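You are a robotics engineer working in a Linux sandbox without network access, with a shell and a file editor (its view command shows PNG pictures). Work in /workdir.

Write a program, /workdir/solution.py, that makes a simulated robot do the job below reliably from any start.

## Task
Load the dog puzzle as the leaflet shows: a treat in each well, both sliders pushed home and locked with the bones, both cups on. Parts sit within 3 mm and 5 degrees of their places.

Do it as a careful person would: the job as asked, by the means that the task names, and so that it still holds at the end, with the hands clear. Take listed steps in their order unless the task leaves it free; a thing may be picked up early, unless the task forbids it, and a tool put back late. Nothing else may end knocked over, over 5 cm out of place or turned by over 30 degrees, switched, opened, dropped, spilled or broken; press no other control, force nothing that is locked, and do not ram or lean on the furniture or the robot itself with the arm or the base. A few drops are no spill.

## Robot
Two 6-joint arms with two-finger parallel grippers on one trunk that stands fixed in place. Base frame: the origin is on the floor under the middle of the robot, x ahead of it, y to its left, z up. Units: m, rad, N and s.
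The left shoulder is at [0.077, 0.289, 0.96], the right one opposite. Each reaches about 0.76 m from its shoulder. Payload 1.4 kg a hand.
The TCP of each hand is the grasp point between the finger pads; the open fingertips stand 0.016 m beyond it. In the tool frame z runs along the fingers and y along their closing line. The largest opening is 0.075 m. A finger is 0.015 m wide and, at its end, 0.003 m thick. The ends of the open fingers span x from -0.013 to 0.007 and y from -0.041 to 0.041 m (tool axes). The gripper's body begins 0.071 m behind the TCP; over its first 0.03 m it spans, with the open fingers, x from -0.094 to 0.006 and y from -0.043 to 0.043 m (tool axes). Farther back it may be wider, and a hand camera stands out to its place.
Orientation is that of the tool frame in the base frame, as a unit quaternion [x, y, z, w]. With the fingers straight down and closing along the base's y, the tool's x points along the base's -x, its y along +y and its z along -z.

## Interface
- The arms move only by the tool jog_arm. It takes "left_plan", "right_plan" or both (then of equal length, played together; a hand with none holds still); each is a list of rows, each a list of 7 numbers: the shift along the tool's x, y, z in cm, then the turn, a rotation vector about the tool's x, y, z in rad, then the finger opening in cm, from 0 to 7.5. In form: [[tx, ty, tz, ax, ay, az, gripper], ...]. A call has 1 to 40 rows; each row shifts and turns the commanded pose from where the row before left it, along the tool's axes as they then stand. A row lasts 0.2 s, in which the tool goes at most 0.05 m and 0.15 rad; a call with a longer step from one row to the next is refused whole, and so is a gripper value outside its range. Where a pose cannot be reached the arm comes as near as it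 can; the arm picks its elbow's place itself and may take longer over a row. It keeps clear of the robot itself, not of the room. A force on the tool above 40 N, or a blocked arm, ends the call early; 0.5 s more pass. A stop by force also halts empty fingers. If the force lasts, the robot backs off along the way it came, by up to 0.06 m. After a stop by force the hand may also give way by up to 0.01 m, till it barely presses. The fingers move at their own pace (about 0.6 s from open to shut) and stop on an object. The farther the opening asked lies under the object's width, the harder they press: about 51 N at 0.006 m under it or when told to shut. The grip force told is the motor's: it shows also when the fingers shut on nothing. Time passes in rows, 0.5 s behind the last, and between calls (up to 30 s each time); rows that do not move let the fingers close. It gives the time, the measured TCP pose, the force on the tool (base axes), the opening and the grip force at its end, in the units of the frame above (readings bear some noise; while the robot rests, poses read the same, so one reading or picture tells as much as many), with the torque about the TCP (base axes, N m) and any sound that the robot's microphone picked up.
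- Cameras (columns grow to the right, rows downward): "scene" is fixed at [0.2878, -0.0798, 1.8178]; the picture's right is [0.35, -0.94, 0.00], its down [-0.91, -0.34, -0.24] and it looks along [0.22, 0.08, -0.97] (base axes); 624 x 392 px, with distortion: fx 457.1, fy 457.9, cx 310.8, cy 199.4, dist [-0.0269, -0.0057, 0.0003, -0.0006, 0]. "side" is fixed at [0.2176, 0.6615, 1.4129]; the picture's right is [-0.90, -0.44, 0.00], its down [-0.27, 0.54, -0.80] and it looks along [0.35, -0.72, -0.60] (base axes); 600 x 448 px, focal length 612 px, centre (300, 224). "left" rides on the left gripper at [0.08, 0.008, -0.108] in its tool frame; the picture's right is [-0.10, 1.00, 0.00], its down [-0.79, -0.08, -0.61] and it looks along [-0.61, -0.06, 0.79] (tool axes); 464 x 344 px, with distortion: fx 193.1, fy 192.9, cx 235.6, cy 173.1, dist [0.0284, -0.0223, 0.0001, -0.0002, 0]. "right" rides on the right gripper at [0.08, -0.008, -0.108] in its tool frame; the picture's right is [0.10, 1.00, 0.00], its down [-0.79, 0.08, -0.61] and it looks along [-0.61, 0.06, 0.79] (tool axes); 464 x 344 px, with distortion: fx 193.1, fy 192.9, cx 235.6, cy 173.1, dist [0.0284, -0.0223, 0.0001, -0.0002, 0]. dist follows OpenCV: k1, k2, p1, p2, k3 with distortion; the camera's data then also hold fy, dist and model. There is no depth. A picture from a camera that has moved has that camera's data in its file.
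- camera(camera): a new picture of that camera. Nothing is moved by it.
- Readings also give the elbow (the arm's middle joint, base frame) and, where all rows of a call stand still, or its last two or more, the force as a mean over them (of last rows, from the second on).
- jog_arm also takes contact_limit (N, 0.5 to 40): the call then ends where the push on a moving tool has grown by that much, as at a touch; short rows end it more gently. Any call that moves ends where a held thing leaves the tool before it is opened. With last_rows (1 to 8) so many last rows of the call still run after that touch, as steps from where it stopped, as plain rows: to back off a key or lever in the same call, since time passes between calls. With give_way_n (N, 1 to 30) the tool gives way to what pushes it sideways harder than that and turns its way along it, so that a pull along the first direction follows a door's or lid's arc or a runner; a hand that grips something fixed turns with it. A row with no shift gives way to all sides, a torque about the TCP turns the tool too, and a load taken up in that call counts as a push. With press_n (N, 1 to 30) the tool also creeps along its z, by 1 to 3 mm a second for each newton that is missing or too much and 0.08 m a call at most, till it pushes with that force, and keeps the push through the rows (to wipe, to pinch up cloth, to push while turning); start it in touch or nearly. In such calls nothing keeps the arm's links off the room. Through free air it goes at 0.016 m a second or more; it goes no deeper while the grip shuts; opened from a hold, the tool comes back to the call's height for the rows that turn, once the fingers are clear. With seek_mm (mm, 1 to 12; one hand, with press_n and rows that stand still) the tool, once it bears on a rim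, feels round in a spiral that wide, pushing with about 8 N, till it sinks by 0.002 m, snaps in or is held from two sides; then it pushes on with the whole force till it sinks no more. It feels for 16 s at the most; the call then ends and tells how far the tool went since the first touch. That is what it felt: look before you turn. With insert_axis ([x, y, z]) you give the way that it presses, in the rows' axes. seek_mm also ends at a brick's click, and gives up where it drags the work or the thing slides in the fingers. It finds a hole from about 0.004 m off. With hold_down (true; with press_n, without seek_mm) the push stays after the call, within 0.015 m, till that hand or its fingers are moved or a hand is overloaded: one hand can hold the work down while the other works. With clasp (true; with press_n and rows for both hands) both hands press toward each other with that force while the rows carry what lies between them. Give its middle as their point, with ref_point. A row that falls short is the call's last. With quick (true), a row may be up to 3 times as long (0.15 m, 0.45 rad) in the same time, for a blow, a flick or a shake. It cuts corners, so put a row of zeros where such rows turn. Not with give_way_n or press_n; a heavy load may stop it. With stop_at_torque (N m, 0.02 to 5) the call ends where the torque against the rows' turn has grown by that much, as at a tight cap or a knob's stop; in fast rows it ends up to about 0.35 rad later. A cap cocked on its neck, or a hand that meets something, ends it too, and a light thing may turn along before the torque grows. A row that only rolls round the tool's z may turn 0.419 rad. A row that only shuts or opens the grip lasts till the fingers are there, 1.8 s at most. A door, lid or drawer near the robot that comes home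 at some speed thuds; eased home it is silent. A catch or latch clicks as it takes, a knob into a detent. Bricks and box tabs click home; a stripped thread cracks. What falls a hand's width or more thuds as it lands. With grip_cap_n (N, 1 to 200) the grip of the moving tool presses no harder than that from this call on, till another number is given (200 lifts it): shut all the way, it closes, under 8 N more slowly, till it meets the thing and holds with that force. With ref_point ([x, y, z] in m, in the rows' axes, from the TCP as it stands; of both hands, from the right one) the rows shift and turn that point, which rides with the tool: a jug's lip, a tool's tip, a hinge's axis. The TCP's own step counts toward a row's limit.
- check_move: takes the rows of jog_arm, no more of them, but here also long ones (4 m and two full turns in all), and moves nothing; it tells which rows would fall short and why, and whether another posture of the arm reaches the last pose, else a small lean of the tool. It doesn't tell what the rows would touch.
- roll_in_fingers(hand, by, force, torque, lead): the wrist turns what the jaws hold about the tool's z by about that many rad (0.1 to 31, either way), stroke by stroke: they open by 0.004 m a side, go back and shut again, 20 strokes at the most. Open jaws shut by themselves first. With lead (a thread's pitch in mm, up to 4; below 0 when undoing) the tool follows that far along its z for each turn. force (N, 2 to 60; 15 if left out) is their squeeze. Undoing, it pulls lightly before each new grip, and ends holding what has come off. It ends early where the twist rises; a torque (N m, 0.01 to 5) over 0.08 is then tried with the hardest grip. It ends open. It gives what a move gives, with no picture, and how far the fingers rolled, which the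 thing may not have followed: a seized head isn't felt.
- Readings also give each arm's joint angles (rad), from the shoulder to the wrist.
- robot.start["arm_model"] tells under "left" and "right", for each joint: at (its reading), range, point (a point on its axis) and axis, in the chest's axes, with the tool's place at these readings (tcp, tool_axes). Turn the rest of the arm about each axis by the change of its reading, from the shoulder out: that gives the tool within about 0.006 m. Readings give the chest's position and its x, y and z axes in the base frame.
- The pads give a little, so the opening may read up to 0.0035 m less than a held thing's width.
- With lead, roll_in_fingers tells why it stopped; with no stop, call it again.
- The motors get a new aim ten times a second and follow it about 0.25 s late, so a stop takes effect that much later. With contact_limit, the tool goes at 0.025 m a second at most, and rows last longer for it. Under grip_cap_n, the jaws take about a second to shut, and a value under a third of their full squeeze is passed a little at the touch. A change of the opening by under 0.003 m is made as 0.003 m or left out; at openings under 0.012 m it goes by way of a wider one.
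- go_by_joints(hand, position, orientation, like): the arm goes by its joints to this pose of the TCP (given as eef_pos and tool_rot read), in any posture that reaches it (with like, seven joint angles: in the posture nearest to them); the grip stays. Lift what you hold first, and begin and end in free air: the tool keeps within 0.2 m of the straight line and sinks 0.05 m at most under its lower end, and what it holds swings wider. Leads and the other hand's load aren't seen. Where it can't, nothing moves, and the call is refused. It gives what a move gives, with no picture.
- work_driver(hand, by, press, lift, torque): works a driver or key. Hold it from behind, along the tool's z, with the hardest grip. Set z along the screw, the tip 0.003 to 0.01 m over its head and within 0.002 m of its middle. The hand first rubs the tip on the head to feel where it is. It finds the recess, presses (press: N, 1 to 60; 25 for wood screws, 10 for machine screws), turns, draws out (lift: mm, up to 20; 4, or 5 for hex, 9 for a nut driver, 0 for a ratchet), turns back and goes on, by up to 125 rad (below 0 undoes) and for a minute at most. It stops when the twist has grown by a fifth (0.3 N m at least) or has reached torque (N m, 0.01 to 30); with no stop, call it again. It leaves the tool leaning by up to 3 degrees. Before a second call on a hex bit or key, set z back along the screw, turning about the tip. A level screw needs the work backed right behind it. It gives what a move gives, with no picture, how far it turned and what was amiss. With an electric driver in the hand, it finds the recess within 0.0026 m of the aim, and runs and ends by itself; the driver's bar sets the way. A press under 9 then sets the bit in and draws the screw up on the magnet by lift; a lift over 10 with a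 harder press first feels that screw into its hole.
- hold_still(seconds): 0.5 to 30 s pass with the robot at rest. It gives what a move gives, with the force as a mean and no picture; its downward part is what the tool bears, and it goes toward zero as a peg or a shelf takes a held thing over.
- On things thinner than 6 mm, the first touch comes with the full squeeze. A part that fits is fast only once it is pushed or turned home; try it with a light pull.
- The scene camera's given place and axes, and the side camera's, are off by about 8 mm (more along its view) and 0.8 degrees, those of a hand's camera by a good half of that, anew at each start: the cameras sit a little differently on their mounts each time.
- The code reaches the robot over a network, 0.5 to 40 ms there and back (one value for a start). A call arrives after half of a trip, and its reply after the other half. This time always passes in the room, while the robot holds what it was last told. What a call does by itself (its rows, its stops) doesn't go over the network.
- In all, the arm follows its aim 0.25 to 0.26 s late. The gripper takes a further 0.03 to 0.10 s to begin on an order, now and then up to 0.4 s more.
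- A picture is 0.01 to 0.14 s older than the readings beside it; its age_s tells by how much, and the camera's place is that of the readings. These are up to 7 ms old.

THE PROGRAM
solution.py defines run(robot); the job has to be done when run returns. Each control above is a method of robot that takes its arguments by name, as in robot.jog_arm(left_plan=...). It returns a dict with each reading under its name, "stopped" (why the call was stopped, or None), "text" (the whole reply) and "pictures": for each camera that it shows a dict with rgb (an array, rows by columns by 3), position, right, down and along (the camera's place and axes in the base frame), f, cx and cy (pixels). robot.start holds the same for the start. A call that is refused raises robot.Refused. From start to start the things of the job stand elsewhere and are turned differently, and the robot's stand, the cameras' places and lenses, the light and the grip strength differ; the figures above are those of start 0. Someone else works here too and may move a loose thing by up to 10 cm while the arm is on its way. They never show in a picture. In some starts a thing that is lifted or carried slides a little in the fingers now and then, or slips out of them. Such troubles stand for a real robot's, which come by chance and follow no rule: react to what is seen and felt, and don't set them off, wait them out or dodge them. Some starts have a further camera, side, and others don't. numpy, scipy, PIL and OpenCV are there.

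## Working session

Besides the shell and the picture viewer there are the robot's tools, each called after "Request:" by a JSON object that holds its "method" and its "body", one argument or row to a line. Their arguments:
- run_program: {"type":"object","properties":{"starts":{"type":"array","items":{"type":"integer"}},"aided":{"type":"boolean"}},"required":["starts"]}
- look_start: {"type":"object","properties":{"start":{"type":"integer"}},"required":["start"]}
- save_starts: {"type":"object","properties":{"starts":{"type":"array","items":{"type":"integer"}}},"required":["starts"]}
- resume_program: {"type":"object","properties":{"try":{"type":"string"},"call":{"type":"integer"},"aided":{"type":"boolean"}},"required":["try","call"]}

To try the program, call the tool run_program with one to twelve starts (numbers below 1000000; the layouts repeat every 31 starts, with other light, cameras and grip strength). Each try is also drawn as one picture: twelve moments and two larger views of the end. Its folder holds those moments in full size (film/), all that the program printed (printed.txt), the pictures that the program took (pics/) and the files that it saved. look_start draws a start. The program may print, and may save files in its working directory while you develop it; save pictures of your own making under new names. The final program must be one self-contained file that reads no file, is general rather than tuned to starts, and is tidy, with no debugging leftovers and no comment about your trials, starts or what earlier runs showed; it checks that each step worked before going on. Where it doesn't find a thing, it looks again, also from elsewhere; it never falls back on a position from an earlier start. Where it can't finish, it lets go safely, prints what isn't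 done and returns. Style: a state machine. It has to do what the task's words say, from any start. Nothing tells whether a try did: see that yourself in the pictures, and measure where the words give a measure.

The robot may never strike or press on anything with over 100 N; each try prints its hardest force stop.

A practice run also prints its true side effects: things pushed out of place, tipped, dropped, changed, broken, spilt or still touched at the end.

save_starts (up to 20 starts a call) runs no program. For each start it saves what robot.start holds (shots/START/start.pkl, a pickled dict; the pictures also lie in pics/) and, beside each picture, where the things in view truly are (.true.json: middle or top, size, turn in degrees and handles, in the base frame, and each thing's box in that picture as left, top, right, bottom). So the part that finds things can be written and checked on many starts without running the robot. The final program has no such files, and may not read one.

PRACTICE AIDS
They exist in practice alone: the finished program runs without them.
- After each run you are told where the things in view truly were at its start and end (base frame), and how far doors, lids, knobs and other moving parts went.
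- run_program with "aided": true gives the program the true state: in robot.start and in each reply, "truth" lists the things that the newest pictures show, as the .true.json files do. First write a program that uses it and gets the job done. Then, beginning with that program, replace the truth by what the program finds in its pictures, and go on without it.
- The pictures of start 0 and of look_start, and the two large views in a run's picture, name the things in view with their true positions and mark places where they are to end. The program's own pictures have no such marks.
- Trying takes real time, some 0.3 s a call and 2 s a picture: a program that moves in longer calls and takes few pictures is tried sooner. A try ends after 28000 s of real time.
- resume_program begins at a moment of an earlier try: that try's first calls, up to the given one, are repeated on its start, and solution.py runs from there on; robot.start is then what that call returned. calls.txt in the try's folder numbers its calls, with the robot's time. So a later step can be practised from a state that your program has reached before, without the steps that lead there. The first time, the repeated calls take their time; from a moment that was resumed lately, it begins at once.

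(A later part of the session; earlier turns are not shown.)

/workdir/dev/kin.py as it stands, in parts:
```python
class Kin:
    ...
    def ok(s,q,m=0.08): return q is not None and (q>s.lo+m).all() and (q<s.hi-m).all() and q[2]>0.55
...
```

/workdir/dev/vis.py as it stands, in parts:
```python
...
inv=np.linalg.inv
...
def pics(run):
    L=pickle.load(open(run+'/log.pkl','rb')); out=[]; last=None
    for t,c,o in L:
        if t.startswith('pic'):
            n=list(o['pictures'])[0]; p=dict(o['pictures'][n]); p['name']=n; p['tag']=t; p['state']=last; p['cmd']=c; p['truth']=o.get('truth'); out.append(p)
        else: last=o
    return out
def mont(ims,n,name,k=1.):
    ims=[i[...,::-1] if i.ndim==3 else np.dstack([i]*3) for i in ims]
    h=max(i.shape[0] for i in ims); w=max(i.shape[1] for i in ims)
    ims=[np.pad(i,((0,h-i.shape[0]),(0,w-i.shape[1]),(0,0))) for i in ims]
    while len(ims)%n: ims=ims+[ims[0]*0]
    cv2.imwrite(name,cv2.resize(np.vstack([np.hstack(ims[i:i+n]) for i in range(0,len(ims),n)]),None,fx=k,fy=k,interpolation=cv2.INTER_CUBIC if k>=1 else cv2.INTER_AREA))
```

View /workdir/v/a.png

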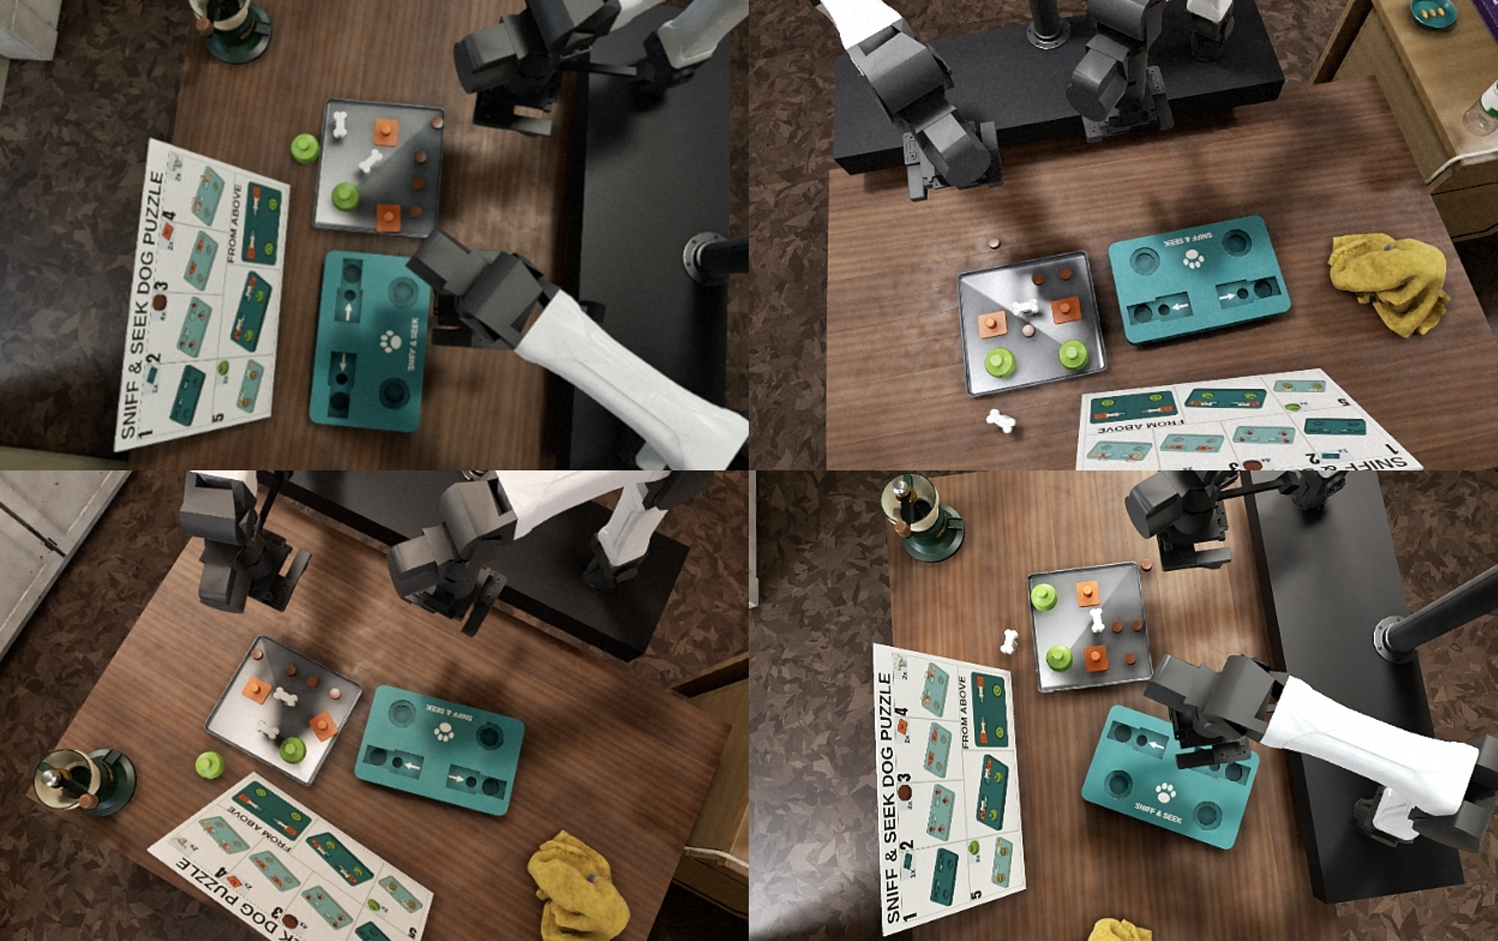

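```bash
mkdir -p /workdir/src; cd /workdir
cat > src/10_geometry.py <<'E'
from dataclasses import dataclass, field

import cv2
import numpy as np
from numpy.linalg import inv, norm
from scipy.spatial import ConvexHull
from scipy.spatial.transform import Rotation

MM = 0.001
DEG = np.pi / 180
UP = np.array([0.0, 0.0, 1.0])
TABLE_Z = 0.740


# ---------------------------------------------------------------- geometry

def rot(vector):
    return cv2.Rodrigues(np.array(vector, float))[0]


def rotvec(matrix):
    return Rotation.from_matrix(matrix).as_rotvec()


def pose(matrix=np.eye(3), place=(0, 0, 0)):
    out = np.eye(4)
    out[:3, :3], out[:3, 3] = matrix, place
    return out


def shift(*place):
    return pose(place=np.ravel(place))


def flat(x, y, z, yaw=0.0):
    return pose(rot([0, 0, yaw]), (x, y, z))


def from_twist(twist):
    """A pose from (rotation vector, shift)."""
    return pose(rot(twist[:3]), twist[3:])


def to_twist(frame):
    return np.r_[rotvec(frame[:3, :3]), frame[:3, 3]]


def carry(frame, points):
    return np.asarray(points) @ frame[:3, :3].T + frame[:3, 3]


def squared(matrix):
    """The rotation nearest to a rounded matrix."""
    u, _, v = np.linalg.svd(matrix)
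    return u @ v


def unit(vectors):
    return vectors / np.maximum(norm(vectors, axis=-1, keepdims=True), 1e-12)


def yaw_of(frame):
    return np.arctan2(frame[1, 0], frame[0, 0])


def tilt_of(frame):
    return np.arccos(np.clip(frame[2, 2], -1, 1))


def wrap(angle, period=2 * np.pi):
    return (angle + period / 2) % period - period / 2


def ramp(value, low, high):
    return np.clip((value - low) / (high - low), 0, 1)


def box_distance(points, half, corner=0.0):
    """Signed distance in the plane from a centred rectangle with round corners."""
    q = np.abs(points[..., :2]) - half + corner
    return norm(np.maximum(q, 0), axis=-1) + np.minimum(q.max(-1), 0) - corner


def inside_hull(planes, points, margin=0.0):
    return (points @ planes[:, :-1].T + planes[:, -1]).max(-1) < margin


def hides(planes, eye, points, margin=0.0):
    """Whether a convex body, given by its planes, lies between the eye and each point."""
    at_eye = planes[:, :3] @ eye + planes[:, 3] - margin
    rate = (points - eye) @ planes[:, :3].T
    cut = -at_eye / np.where(np.abs(rate) < 1e-12, 1e-12, rate)
    enter = np.where(rate < 0, cut, 0).max(1)
    leave = np.where(rate >= 0, cut, 1).min(1)
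    return np.maximum(enter, 0) < np.minimum(leave, 1)
E
cat > src/30_picture.py <<'E'


# ---------------------------------------------------------------- pictures

class Picture:
    """One picture with its lens. Poses called `seen` are given in the camera's frame."""

    def __init__(self, data):
        self.data = data
        self.rgb = cv2.GaussianBlur(np.asarray(data["rgb"], np.float32), (0, 0), 0.6)
        self.size = np.array(self.rgb.shape[1::-1])
        self.focal = np.array([data["f"], data.get("fy", data["f"])])
        self.centre = np.array([data["cx"], data["cy"]])
        self.dist = np.array(data.get("dist", np.zeros(5)), float)
        axes = np.c_[data["right"], data["down"], data["along"]]
        self.told = pose(squared(axes), data["position"])
        self.camera = self.told
        self.blockers = []

    def project(self, points):
        xy = points[..., :2] / np.maximum(points[..., 2:], 0.005)
        x, y = xy[..., 0], xy[..., 1]
        k1, k2, p1, p2, k3 = self.dist
        r2 = np.minimum(x * x + y * y, 2.6)
        radial = 1 + r2 * (k1 + r2 * (k2 + r2 * k3))
        bent = np.stack([x * radial + 2 * p1 * x * y + p2 * (r2 + 2 * x * x),
                         y * radial + 2 * p2 * x * y + p1 * (r2 + 2 * y * y)], -1)
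        return bent * self.focal + self.centre

    def sample(self, pixels, image=None):
        pixels = np.asarray(pixels, np.float32)
        return cv2.remap(self.rgb if image is None else image, pixels[..., 0], pixels[..., 1],
                         cv2.INTER_CUBIC, borderMode=cv2.BORDER_REPLICATE)

    def shows(self, points, margin=1.2 * MM):
        """Which points (camera frame) lie in the picture and not behind the gripper."""
        pixels = self.project(points)
        good = (points[:, 2] > 0.03) & (pixels > 3).all(1) & (pixels < self.size - 4).all(1)
        for planes in self.blockers:
            good &= ~hides(planes, np.zeros(3), points, margin)
        return good

    def find_edges(self, pixels, normals, reach, judge):
        """Look along each normal for the best edge; give its place and whether there is one.

        judge(inner, outer, step) rates the colours on the two sides of each possible edge.
        """
        along = np.arange(-reach - 2, reach + 2.01, 0.5)
        colours = self.sample(pixels[:, None] + normals[:, None] * along[:, None])
        step = colours[:, 5:-3] - colours[:, 3:-5]
        strength, fitness = judge(colours[:, :-8], colours[:, 8:], step)
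        peak = np.zeros(strength.shape, bool)
        peak[:, 1:-1] = (strength[:, 1:-1] >= strength[:, 2:]) & (strength[:, 1:-1] > strength[:, :-2])
        along = along[4:-4]
        score = np.sqrt(np.maximum(strength, 0)) * fitness * peak * np.exp(-0.7 * (along / reach) ** 2)
        rows, best = np.arange(len(pixels)), np.clip(score.argmax(1), 1, len(along) - 2)
        before, at, after = (strength[rows, best + k] for k in (-1, 0, 1))
        offset = along[best] + 0.25 * np.clip((before - after) / np.minimum(before - 2 * at + after, -1e-6), -1, 1)
        return pixels + normals * offset[:, None], (score[rows, best] > 0.5) & (at > 2.5)


@dataclass
class Fit:
    seen: np.ndarray
    agree: int = 0              # edge points that lie on the model
    share: float = 0.0          # their share of the points that should show
    information: np.ndarray = field(default_factory=lambda: np.zeros((6, 6)))


def fit_edges(picture, seen, outline, reaches, sigma, anchor=None, prior=None):
    """Move a model till its outline lies on the picture's edges.

    outline(seen) gives model points, their normals in the picture and a judge for find_edges.
    The pose stays near `prior` by `sigma` (3 turns, 3 shifts) in the frame `anchor`.
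    """
    prior = seen if prior is None else prior
    anchor = prior if anchor is None else anchor
    base = inv(anchor) @ prior
    twist = to_twist(inv(anchor) @ seen @ inv(base))
    stiffness = np.diag(1 / np.square(sigma))
    for reach in reaches:
        points, normals, judge = outline(seen)
        if len(points) < 8:
            return Fit(seen)
        edges, found = picture.find_edges(picture.project(carry(seen, points)), normals, reach, judge)
        local, edges, normals = carry(base, points[found]), edges[found], normals[found]
        for _ in range(4):
            arms = local @ rot(twist[:3]).T
            placed = carry(anchor, arms + twist[3:])
            pixels = picture.project(placed)
            miss = ((pixels - edges) * normals).sum(1)
            slope = np.stack([((picture.project(placed + 1e-6 * axis) - pixels) * normals).sum(1)
                              for axis in anchor[:3, :3].T], 1) / 1e-6
            jacobian = np.c_[np.cross(arms, slope), slope]
            weight = 1 / (1 + (miss / (0.4 * reach)) ** 2) ** 2 / (0.4 * reach) ** 2
            information = jacobian.T @ (jacobian * weight[:, None])
            change = -np.linalg.solve(information + stiffness, jacobian.T @ (weight * miss) + stiffness @ twist)
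            twist = np.r_[rotvec(rot(change[:3]) @ rot(twist[:3])), twist[3:] + change[3:]]
        seen = anchor @ from_twist(twist) @ base
    agree = int((np.abs(miss) < 0.8).sum())
    return Fit(seen, agree, agree / len(points), information)


def chroma(rgb):
    """Red against green, yellow against blue, and the brightness."""
    light = rgb.mean(-1)
    red, green, blue = np.moveaxis(rgb, -1, 0)
    return (red - green) / (light + 20), ((red + green) / 2 - blue) / (light + 20), light


def like_board(rgb):
    a, b, _ = chroma(rgb)
    return ramp(-a, 0.08, 0.18) * ramp(-b, -0.15, -0.03)


def like_cup(rgb):
    a, b, _ = chroma(rgb)
    return ramp(-a, -0.06, 0.04) * ramp(b, 0.18, 0.32)


def like_slider(rgb):
    a, b, light = chroma(rgb)
    return ramp(a * (light + 20), 35, 60) * ramp(b, 0.25, 0.4)


def like_treat(rgb):
    a, b, _ = chroma(rgb)
    return ramp(a, 0.05, 0.2) * ramp(b, 0.0, 0.15)


def like_bone(rgb):
    a, b, light = chroma(rgb)
    return ramp(-np.abs(a - 0.02), -0.22, -0.12) * ramp(-np.abs(b - 0.08), -0.38, -0.25) * ramp(light, 35, 70)


def outward(picture, seen, points, tangents, away):
    """Normals in the picture of model edges, pointing to the side of `away`."""
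    pixels = picture.project(carry(seen, points))
    run = picture.project(carry(seen, points + 1e-4 * tangents)) - pixels
    normals = unit(np.c_[run[:, 1], -run[:, 0]])
    side = ((picture.project(carry(seen, points + 1e-4 * away)) - pixels) * normals).sum(1)
    return normals * np.where(side < 0, -1, 1)[:, None]


def silhouette(picture, seen, pieces, spacing=1.5):
    """Model points on the outer outline of a body of convex pieces, with their normals."""
    hulls = []
    for piece in pieces:
        pixels = picture.project(carry(seen, piece))
        order = cv2.convexHull(pixels.astype(np.float32), returnPoints=False).ravel()
        order = np.r_[order, order[0]]
        sides = np.diff(pixels[order], axis=0)
        normals = unit(np.c_[sides[:, 1], -sides[:, 0]])
        lines = np.c_[normals, -(normals * pixels[order[:-1]]).sum(1)]
        length = np.r_[0, np.cumsum(norm(sides, axis=1))]
        at = np.arange(0, length[-1], max(spacing, length[-1] / 400))
        side = np.searchsorted(length, at, "right") - 1
        share = ((at - length[side]) / (length[side + 1] - length[side]))[:, None]
        hulls.append((piece[order[side]] * (1 - share) + piece[order[side + 1]] * share, normals[side], lines))
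    kept = []
    for points, normals, own in hulls:
        beyond = picture.project(carry(seen, points)) + normals
        free = picture.shows(carry(seen, points))
        for _, _, lines in hulls:
            if lines is not own:
                free &= ~inside_hull(lines, beyond, 0.3)
        kept.append(np.c_[points, normals][free])
    kept = np.vstack(kept)
    return kept[:, :3], kept[:, 3:]
E
cat > dev/lib.py <<'E'
import glob,pickle,sys,os,time
for _f in sorted(glob.glob('/workdir/src/*.py')): exec(compile(open(_f).read(),_f,'exec'))
np.set_printoptions(linewidth=200,suppress=True,precision=2)
from vis import mont,pics
def shot(i): return pickle.load(open(f'/workdir/shots/{i}/start.pkl','rb'))
def draw(pic,sets,c=None,r=50,s=360):
    if c is None: c=sets[0].mean(0)
    c=np.array(c,float); k=s/(2*r)
    im=cv2.warpAffine(np.asarray(pic.data['rgb']),np.array([[k,0,s/2-k*c[0]],[0,k,s/2-k*c[1]]]),(s,s),flags=cv2.INTER_CUBIC)
    for uv,col in zip(sets,[(255,0,255),(0,0,255),(255,255,0),(255,0,0)]):
        for u in (uv-c)*k+s/2: cv2.circle(im,tuple(np.clip(u*16,-1e5,1e5).astype(int)),14,col,-1,cv2.LINE_AA,4)
    return im
E
cd dev; cat > a8.py <<'E'
from lib import *
def ring(r,z,x=0,y=0,n=32):
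    t=np.arange(n)*2*np.pi/n; return np.c_[x+r*np.cos(t),y+r*np.sin(t),z+0*t]*MM
def cyl(r,z0,z1,x=0,y=0,n=32): return np.vstack([ring(r,z0,x,y,n),ring(r,z1,x,y,n)])
def box(a,b,z0,z1): return np.array([[x,y,z] for x in(-a,a) for y in(-b,b) for z in(z0,z1)])*MM
S={'puzzle cup':(dict(r0=26,r1=25,h1=22,r2=12,h2=32,rk=10,H=45),['H'],like_cup,lambda g:[np.vstack([ring(g['r0'],0),ring(g['r1'],g['h1']),ring(g['r2'],g['h2'])]),cyl(g['rk'],g['h2'],g['H'])]),
'puzzle slider':(dict(a=25.5,b=22,rc=4,t=5,rk=8.5,H=26),['a'],like_slider,lambda g:[np.vstack([cyl(g['rc'],0,g['t'],x*(g['a']-g['rc']),y*(g['b']-g['rc']),16) for x in(1,-1) for y in(1,-1)]),cyl(g['rk'],g['t'],g['H'])]),
'locking bone':(dict(rp=9.3,h=29,H=42,lx=15.5,ly=5,lr=6.5,w=7),['H'],like_bone,lambda g:[cyl(g['rp'],0,g['h']),box(g['lx'],g['w'],g['h'],g['H'])]+[cyl(g['lr'],g['h'],g['H'],x*g['lx'],y*g['ly'],16) for x in(1,-1) for y in(1,-1)]),
'liver treat':(dict(r=11.5,H=12),['H'],like_treat,lambda g:[cyl(g['r'],0,g['H'])])}
P=pics('../runs/004_start8')[20:]; truth=P[0]['truth']; out=[]
def judge(like): return lambda i,o,s:(norm(s,axis=-1),like(i)*(1-.6*like(o)))
# camera poses from a joint fit on cups and sliders
for p in P:
    pic=p['pic']=Picture(p); T=inv(pic.camera); tt=[t for t in truth if t['name'] in('puzzle cup','puzzle slider')]
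    p['T']=T
    F=[flat(*t['centre'][:2],t['foot_top_z'][0],t['yaw']*DEG) for t in tt]
    def outl(T):
        A=[];N=[];K=[]
        for t,f in zip(tt,F):
            g,_,like,mk=S[t['name']]; a,n=silhouette(pic,T@f,mk(g)); u=pic.project(carry(T@f,a)); k=u[:,1]<np.maximum(150,235-np.abs(np.abs(u[:,0]-232)-0)*1.5); A.append(carry(f,a)[k]);N.append(n[k]);K+=[like is like_cup]*k.sum()
        K=np.array(K)[:,None]
        return np.vstack(A),np.vstack(N),lambda i,o,s:(norm(s,axis=-1),np.where(K,like_cup(i)*(1-like_cup(o)),like_slider(i)*(1-like_slider(o))))
    T=pic.camera; tool=T@inv(pose(rot([-0.5332,-0.4843,1.4163]),[.08,-.008,-.108]))
    cam=pose(rot(np.array([-4.07,1.85,-.84])*DEG)@tool[:3,:3],tool[:3,3]+[.002,-.005,-.006])@pose(rot([-0.5332,-0.4843,1.4163]),[.08,-.008,-.108])
    f=fit_edges(pic,inv(cam),outl,(20,20,14,10,6,4,2,2),[.03]*3+[.01]*3,anchor=np.eye(4)); p['T']=f.seen; print(f.agree,round(f.share,2),end='; ')
for name,(g,fix,like,mk) in S.items():
    V=[]
    for p in P[:7]:
        for t in truth:
            if t['name']==name:
                T=p['T']@flat(*t['centre'][:2],t['foot_top_z'][0],t['yaw']*DEG); u=p['pic'].project(T[:3,3])
                if 30<u[0]<430 and 5<u[1]<170 and T[2,3]>.05: V.append([p['pic'],T,T])
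    keys=[k for k in g if k not in fix]
    for it in range(6):
        A=np.eye(len(keys))*.5; b=np.zeros(len(keys))
        for v in V:
            pic=v[0]; sg=np.array([.015,.015,.05,.003,.003,.002])
            f=fit_edges(pic,v[1],lambda T:(*silhouette(pic,T,mk(g)),judge(like)),(6,4,3,2) if it==0 else (3,2),sg,prior=v[2]); v[1]=T=f.seen
            if f.share<.4: continue
            a,n=silhouette(pic,T,mk(g)); uv=pic.project(carry(T,a)); e,ok=pic.find_edges(uv,n,2,judge(like))
            def sd(g,T):
                o=np.full(ok.sum(),1e9)
                for pc in mk(g):
                    L=ConvexHull(pic.project(carry(T,pc))).equations; o=np.minimum(o,(e[ok]@L[:,:2].T+L[:,2]).max(1))
                return o
            r=sd(g,T); w=1/(1+(r/.6)**2)**2/.36
            J=np.stack([(sd(g,T@from_twist(d*1e-5))-r)/1e-5 for d in np.eye(6)],1); Jg=np.stack([(sd({**g,k:g[k]+.02},T)-r)/.02 for k in keys],1)
            X=np.linalg.solve(J.T@(J*w[:,None])+np.diag(1/sg**2),J.T@(Jg*w[:,None])); A+=Jg.T@(Jg*w[:,None])-Jg.T@(J*w[:,None])@X; b+=Jg.T@(w*r)
        for k,d in zip(keys,np.linalg.solve(A,-b)): g[k]+=d
    print('\n',name,len(V),{k:round(float(v),2) for k,v in g.items()},np.sqrt(np.diag(inv(A))))
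    V.sort(key=lambda v:v[1][2,3])
    for pic,T,_ in V[:4]:
        a,n=silhouette(pic,T,mk(g)); uv=pic.project(carry(T,a)); out.append(draw(pic,[uv],r=np.ptp(uv,axis=0).max()*.65,s=250))
mont(out,4,'../v/a.png')
E
time python3 a8.py
```

```text
213 0.9; 20 1.0; 226 0.82; 166 0.79; 340 0.87; 446 0.83; Traceback (most recent call last):
  File "/workdir/dev/a8.py", line 25, in <module>
    f=fit_edges(pic,inv(cam),outl,(20,20,14,10,6,4,2,2),[.03]*3+[.01]*3,anchor=np.eye(4)); p['T']=f.seen; print(f.agree,round(f.share,2),end='; ')
  File "/workdir/src/30_picture.py", line 82, in fit_edges
    points, normals, judge = outline(seen)
                             ~~~~~~~^^^^^^
  File "/workdir/dev/a8.py", line 20, in outl
    g,_,like,mk=S[t['name']]; a,n=silhouette(pic,T@f,mk(g)); u=pic.project(carry(T@f,a)); k=u[:,1]<np.maximum(150,235-np.abs(np.abs(u[:,0]-232)-0)*1.5); A.append(carry(f,a)[k]);N.append(n[k]);K+=[like is like_cup]*k.sum()
                                  ~~~~~~~~~~^^^^^^^^^^^^^^^
  File "/workdir/src/30_picture.py", line 158, in silhouette
    share = ((at - length[side]) / (length[side + 1] - length[side]))[:, None]
                                    ~~~~~~^^^^^^^^^^
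IndexError: index 23 is out of bounds for axis 0 with size 23

real	0m1.259s
user	0m1.075s
sys	0m0.170s
```

View /workdir/v/a.png

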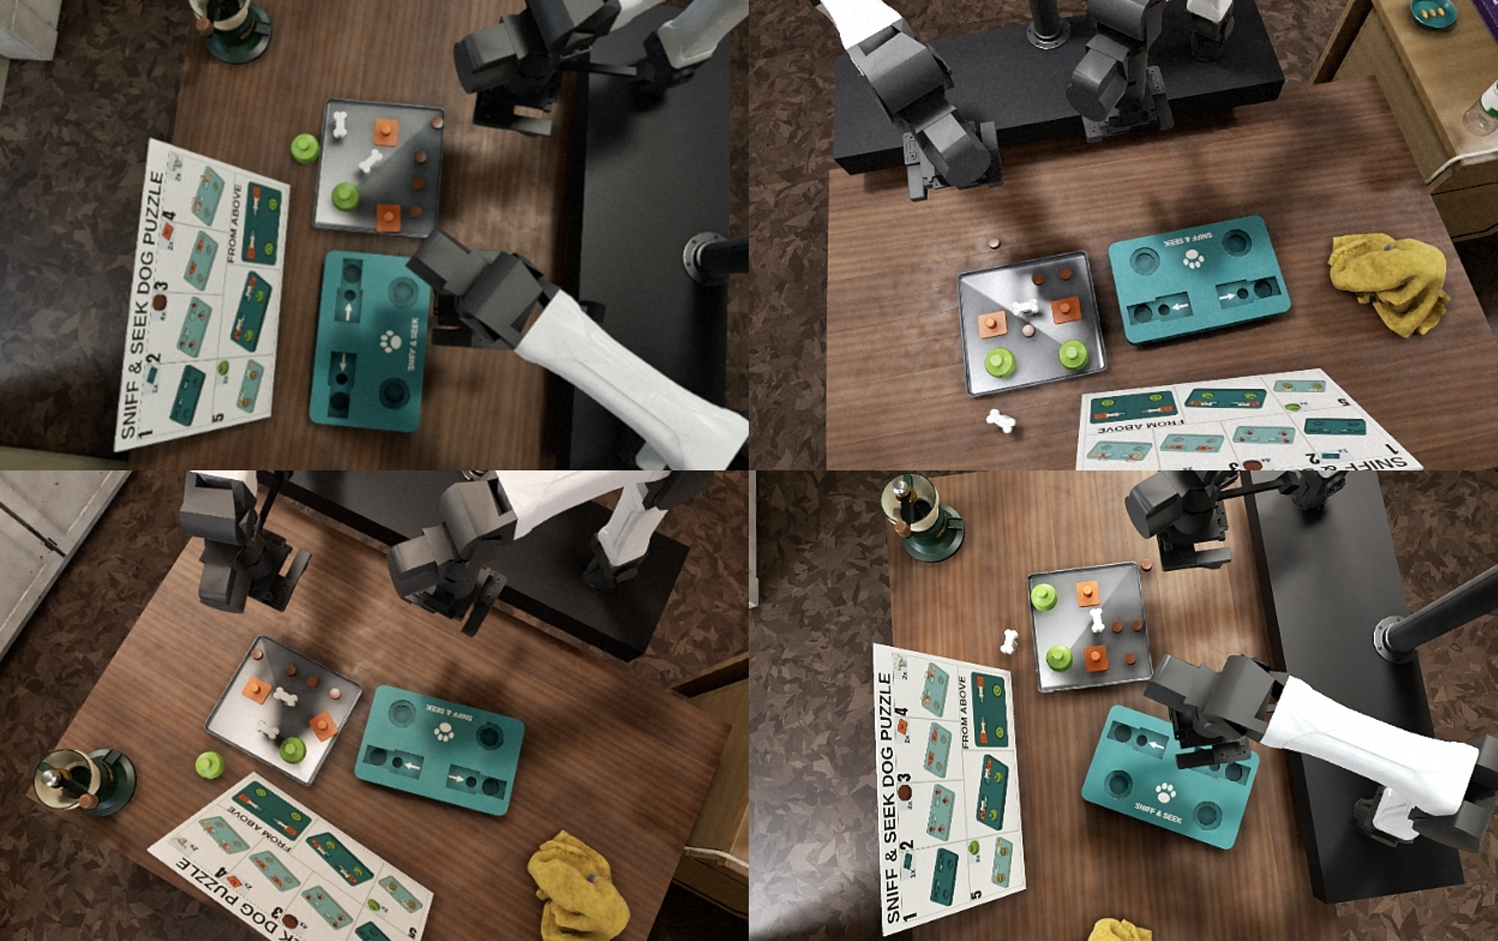

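```bash
cd /workdir; sed -i 's/at = np.arange(0, length\[-1\], max(spacing, length\[-1\] \/ 400))/at = np.linspace(0, length[-1], int(np.clip(length[-1] \/ spacing, 4, 400)), endpoint=False)/' src/30_picture.py; cd dev; rm ../v/a.png; time python3 a8.py
```

```text
209 0.9; 20 1.0; 224 0.83; 166 0.8; 338 0.86; 441 0.83; 9 0.05; 210 0.8; 0 0.0; 
 puzzle cup 5 {'r0': 26.26, 'r1': 24.61, 'h1': 21.18, 'r2': 12.0, 'h2': 32.0, 'rk': 9.03, 'H': 45.0} [0.17 0.2  0.39 1.41 1.41 0.21]

 puzzle slider 9 {'a': 25.5, 'b': 21.88, 'rc': 4.68, 't': 3.36, 'rk': 8.35, 'H': 23.93} [0.05 0.16 0.31 0.4  0.54]

 locking bone 6 {'rp': 9.72, 'h': 30.68, 'H': 42.0, 'lx': 15.89, 'ly': 5.44, 'lr': 6.61, 'w': 7.13} [0.1  0.25 0.11 0.07 0.07 0.08]

 liver treat 15 {'r': 10.74, 'H': 12.0} [0.04]
real	0m2.951s
user	0m3.058s
sys	0m0.096s
```

View /workdir/v/a.png

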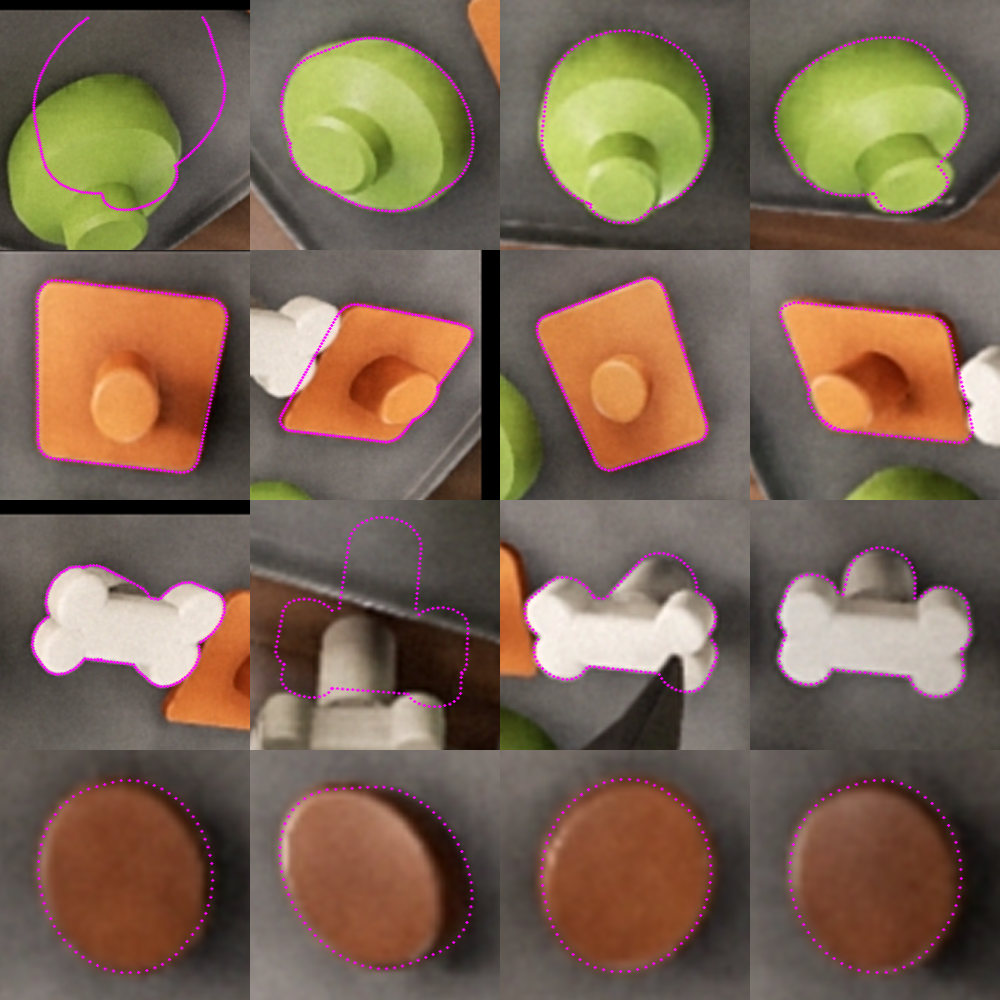

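```bash
cd /workdir
cd dev; cat > a9.py <<'E'
from lib import *
MOUNT={'left':pose(rot([-0.4961,-0.5484,1.6020]),[.08,.008,-.108]),'right':pose(rot([-0.5331,-0.4843,1.4163]),[.08,-.008,-.108])}
V=[]
for i in range(31):
    s=shot(i)
    for h in ('left','right'):
        pic=Picture(s['pictures'][h]); M=inv(pose(Rotation.from_quat(s[h+'_tool_rot']).as_matrix(),s[h+'_eef_pos']))@pic.told
        V.append(dict(pic=pic,h=h,M=M,w=s[h+'_opening']/2,i=i))
for h in MOUNT: print(h,np.round(np.mean([to_twist(v['M']) for v in V if v['h']==h],0),5).tolist(),np.std([to_twist(v['M']) for v in V if v['h']==h],0)*1000)
g=dict(xt=4,yi=0,yo=2.5,xb=-22,y1=6.5,y2=22,xf=5)
def model(g,w):
    pts=np.array([[g['xb'],0.5,-20],[-4,g['yi'],16],[g['xt'],g['yi'],16],[g['xt'],g['yo'],16],[g['xf'],g['y1'],-2],[g['xf'],g['y2'],-30]])*MM
    P=[];Tn=[];A=[]
    for a,b,n,aw in ((0,1,14,[0,-1,0]),(1,2,4,[0,-1,0]),(2,3,2,[0,0,1]),(3,4,10,[0,1,0]),(4,5,14,[0,1,0])):
        t=((np.arange(n)+1)/(n+1))[:,None]; P.append(pts[a]*(1-t)+pts[b]*t); Tn.append(np.tile(unit(pts[b]-pts[a]),(n,1))); A.append(np.tile(aw,(n,1)))
    P=np.vstack(P)+[0,w,0]; m=[1,-1,1]; return [np.vstack([x,x*m]) for x in (P,np.vstack(Tn),np.vstack(A))]
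def judge(i,o,s):
    a,b,l=chroma(i); return norm(s,axis=-1), ramp(-np.hypot(a,b),-.3,-.15)*ramp(-l,-110,-70)*ramp(norm(o-i,axis=-1),10,30)
def outl(v,g):
    P,Tn,A=model(g,v['w']); return lambda T:(P,outward(v['pic'],T,P,Tn,A),judge)
sg=np.array([.008]*3+[.005]*3); keys=[k for k in g if k!='xf']
for v in V: v['T']=v['T0']=inv(MOUNT[v['h']])
for it in range(8):
    A=np.eye(len(keys))*.5; b=np.zeros(len(keys)); U=[]
    for v in V:
        pic=v['pic']; f=fit_edges(pic,v['T0'],outl(v,g),(14,10,7,5,3,2),sg,prior=v['T0']); v['T']=T=f.seen; v['s']=f.share
        if f.share<(.4 if it<3 else .7): continue
        U.append(v); P,n,_=outl(v,g)(T); e,ok=pic.find_edges(pic.project(carry(T,P)),n,2,judge)
        sd=lambda g,T:((pic.project(carry(T,model(g,v['w'])[0]))-e)*n).sum(1)[ok]
        r=sd(g,T); w=1/(1+(r/.8)**2)**2/.64
        J=np.stack([(sd(g,T@from_twist(d*1e-5))-r)/1e-5 for d in np.eye(6)],1); Jg=np.stack([(sd({**g,k:g[k]+.02},T)-r)/.02 for k in keys],1)
        X=np.linalg.solve(J.T@(J*w[:,None])+np.diag(1/sg**2),J.T@(Jg*w[:,None])); A+=Jg.T@(Jg*w[:,None])-Jg.T@(J*w[:,None])@X; b+=Jg.T@(w*r)
    for k,d in zip(keys,np.linalg.solve(A,-b)): g[k]+=d
    D=np.array([to_twist(inv(v['T0'])@v['T']) for v in U])*1000
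    print(len(U),np.median([v['s'] for v in V]),{k:round(float(v),2) for k,v in g.items()},D.mean(0),D.std(0))
for v in V:
    if v['i'] in (8,9,15): print(v['i'],v['h'],round(v['s'],2),(inv(v['T'])-MOUNT[v['h']])[:3,3]*1000,to_twist(inv(v['T0'])@v['T'])*1000)
out=[]
for v in V[16:20]:
    uv=v['pic'].project(carry(v['T'],model(g,v['w'])[0])); out+=[draw(v['pic'],[uv],c=uv[:44].mean(0),r=32,s=250),draw(v['pic'],[uv],c=uv[44:].mean(0),r=32,s=250)]
mont(out,4,'../v/a.png')
E
time python3 a9.py
```

```text
left [-0.49631, -0.54764, 1.60144, 0.07971, 0.00785, -0.10698] [1.43 1.04 1.03 1.01 0.88 0.22]
right [-0.53322, -0.48371, 1.41509, 0.07975, -0.00778, -0.10755] [1.32 1.16 0.98 0.72 0.62 0.16]
43 0.4375 {'xt': 2.32, 'yi': -0.0, 'yo': 2.22, 'xb': -26.95, 'y1': 4.81, 'y2': 18.79, 'xf': 5.0} [ 0.21  1.79 -0.2  -3.13  0.32  0.03] [3.79 1.37 2.77 3.39 2.81 3.46]
58 0.5454545454545454 {'xt': 1.32, 'yi': -0.28, 'yo': 1.51, 'xb': -32.15, 'y1': 3.61, 'y2': 16.47, 'xf': 5.0} [-0.78  2.65  0.66 -0.89  0.32  0.53] [3.78 1.84 2.78 3.28 2.86 3.89]
60 0.625 {'xt': 1.59, 'yi': -0.33, 'yo': 1.04, 'xb': -34.13, 'y1': 3.86, 'y2': 16.11, 'xf': 5.0} [ 0.08  2.49 -0.09  0.9   0.3  -0.37] [4.28 2.23 2.71 3.33 3.02 4.19]
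17 0.6647727272727273 {'xt': 1.9, 'yi': -0.64, 'yo': 0.51, 'xb': -36.15, 'y1': 3.9, 'y2': 15.87, 'xf': 5.0} [-1.46  1.1   0.75  1.03  0.18  0.15] [4.79 2.49 2.67 3.32 3.4  4.36]
28 0.6761363636363635 {'xt': 2.21, 'yi': -0.67, 'yo': 0.3, 'xb': -36.51, 'y1': 4.2, 'y2': 15.87, 'xf': 5.0} [-0.78  0.99  0.51  1.32  0.42 -1.98] [4.32 2.19 2.49 3.45 3.26 4.09]
31 0.6988636363636365 {'xt': 2.69, 'yi': -0.76, 'yo': 0.05, 'xb': -36.76, 'y1': 4.58, 'y2': 16.12, 'xf': 5.0} [-1.06  0.47  0.45  1.76  0.54 -2.75] [4.33 2.19 2.57 3.35 3.59 4.33]
34 0.7159090909090909 {'xt': 2.88, 'yi': -0.71, 'yo': 0.03, 'xb': -36.4, 'y1': 4.83, 'y2': 16.28, 'xf': 5.0} [-0.83 -0.01  0.59  1.81  0.63 -3.22] [4.27 2.05 2.55 3.23 3.43 4.34]
33 0.7159090909090909 {'xt': 3.14, 'yi': -0.65, 'yo': 0.03, 'xb': -36.06, 'y1': 5.1, 'y2': 16.51, 'xf': 5.0} [-0.77  0.24  0.44  1.44  0.41 -2.74] [4.51 2.24 2.54 3.3  3.34 4.15]
8 left 0.77 [-4.74 -2.28  1.63] [ 0.42  1.07 -1.36  4.85  2.34 -1.55]
8 right 0.61 [ 2.71  1.44 -1.66] [ 9.51 -1.87 -5.42 -2.88 -2.03  1.57]
9 left 0.81 [-1.54 -4.28  4.28] [ 5.1   3.02 -4.13  1.84  4.07 -4.07]
9 right 0.26 [ 0.54 -2.41  9.26] [ 4.33 -0.79 -1.88 -0.6   2.13 -9.28]
15 left 0.78 [ 0.33 -0.16  9.27] [-6.99 -2.17  2.23 -0.53  0.67 -9.39]
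15 right 0.67 [ 1.11 -3.78  0.19] [ 6.26 -0.51 -2.9  -1.13  3.34 -0.16]
real	0m5.523s
user	0m5.527s
sys	0m0.172s
```

View /workdir/v/a.png

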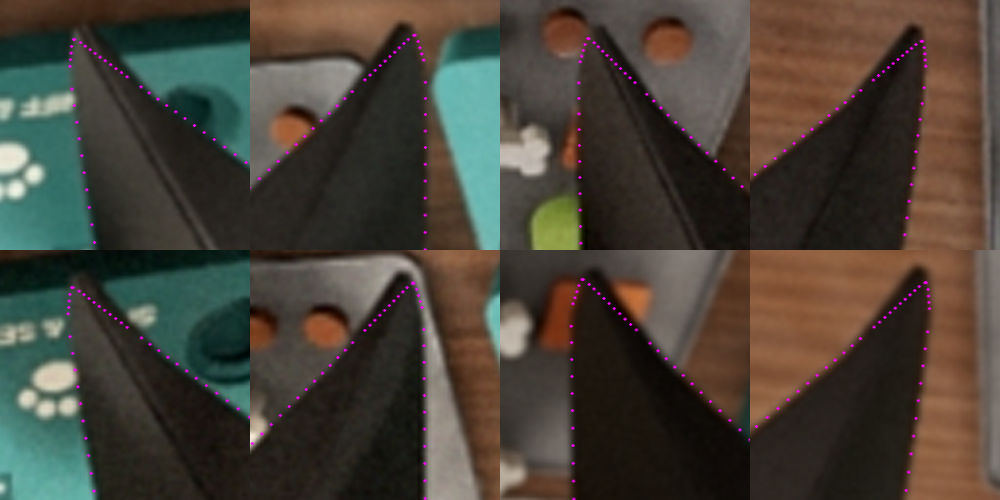

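```bash
cd /workdir/dev; python3 - <<'E'
s=open('a9.py').read()
s=s.replace("g=dict(xt=4,yi=0,yo=2.5,xb=-22,y1=6.5,y2=22,xf=5)","g=dict(xt=5.5,yi=0,yo=2.6,xb=-34,y1=6.5,y2=16.5,xf=5,zk=10,xk=-7)")
s=s.replace("[-4,g['yi'],16],[g['xt'],g['yi'],16],[g['xt'],g['yo'],16],[g['xf'],g['y1'],-2]","[g['xk'],g['yi'],16],[g['xt'],g['yi'],16],[g['xt'],g['yo'],16],[g['xf'],g['y1'],-6]")
s=s.replace("keys=[k for k in g if k!='xf']","keys=['xt','xb','y1','y2','xk','yo']")
s=s.replace("(.4 if it<3 else .7)","(.5 if it<3 else .75)")
s=s.replace("    for k,d in zip(keys,np.linalg.solve(A,-b)): g[k]+=d\n","    for k,d in zip(keys,np.linalg.solve(A,-b)): g[k]+=d\n    g['yo']=2.6 if it<4 else g['yo']\n")
open('a9.py','w').write(s)
E
python3 a9.py | tail -10
```

```text
53 0.8636363636363636 {'xt': 7.41, 'yi': 0.0, 'yo': 2.74, 'xb': -32.98, 'y1': 8.39, 'y2': 18.23, 'xf': 5.0, 'zk': 10.0, 'xk': -5.18} [-0.09  0.88  0.38 -0.27  0.33 -2.24] [5.48 2.53 3.08 3.5  2.89 4.48]
53 0.8693181818181819 {'xt': 7.79, 'yi': 0.0, 'yo': 2.74, 'xb': -32.61, 'y1': 8.8, 'y2': 18.74, 'xf': 5.0, 'zk': 10.0, 'xk': -4.78} [ 0.07  0.09  0.24 -0.46  0.3  -2.11] [5.68 2.59 3.24 3.56 2.91 4.55]
53 0.8636363636363636 {'xt': 7.26, 'yi': 0.0, 'yo': 2.8, 'xb': -33.16, 'y1': 8.25, 'y2': 18.09, 'xf': 5.0, 'zk': 10.0, 'xk': -5.36} [-0.05  0.11  0.21 -0.86  0.3  -2.09] [5.79 2.75 3.34 3.56 2.91 4.55]
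53 0.8636363636363636 {'xt': 7.53, 'yi': 0.0, 'yo': 2.78, 'xb': -32.85, 'y1': 8.54, 'y2': 18.43, 'xf': 5.0, 'zk': 10.0, 'xk': -5.04} [ 0.04 -0.03  0.28 -0.33  0.3  -2.12] [5.46 2.64 3.19 3.56 2.91 4.54]
8 left 0.91 [-3.02 -2.14  0.11] [-1.12 -0.99 -0.59  2.91  2.3  -0.18]
8 right 0.76 [ 5.04  1.37 -2.81] [ 9.23  0.58 -6.24 -4.93 -1.86  2.92]
9 left 0.95 [ 0.29 -4.07  2.85] [ 5.03  0.67 -5.49 -0.24  3.98 -2.82]
9 right 0.36 [ 2.72 -2.7   7.46] [ 3.63 -2.51 -1.04 -2.96  2.42 -7.63]
15 left 0.98 [2.8  0.05 8.43] [-8.43  3.24  2.86 -2.46  0.56 -8.1 ]
15 right 0.86 [ 3.37 -4.18 -1.12] [ 7.88  1.09 -3.51 -3.21  3.61  1.31]
```

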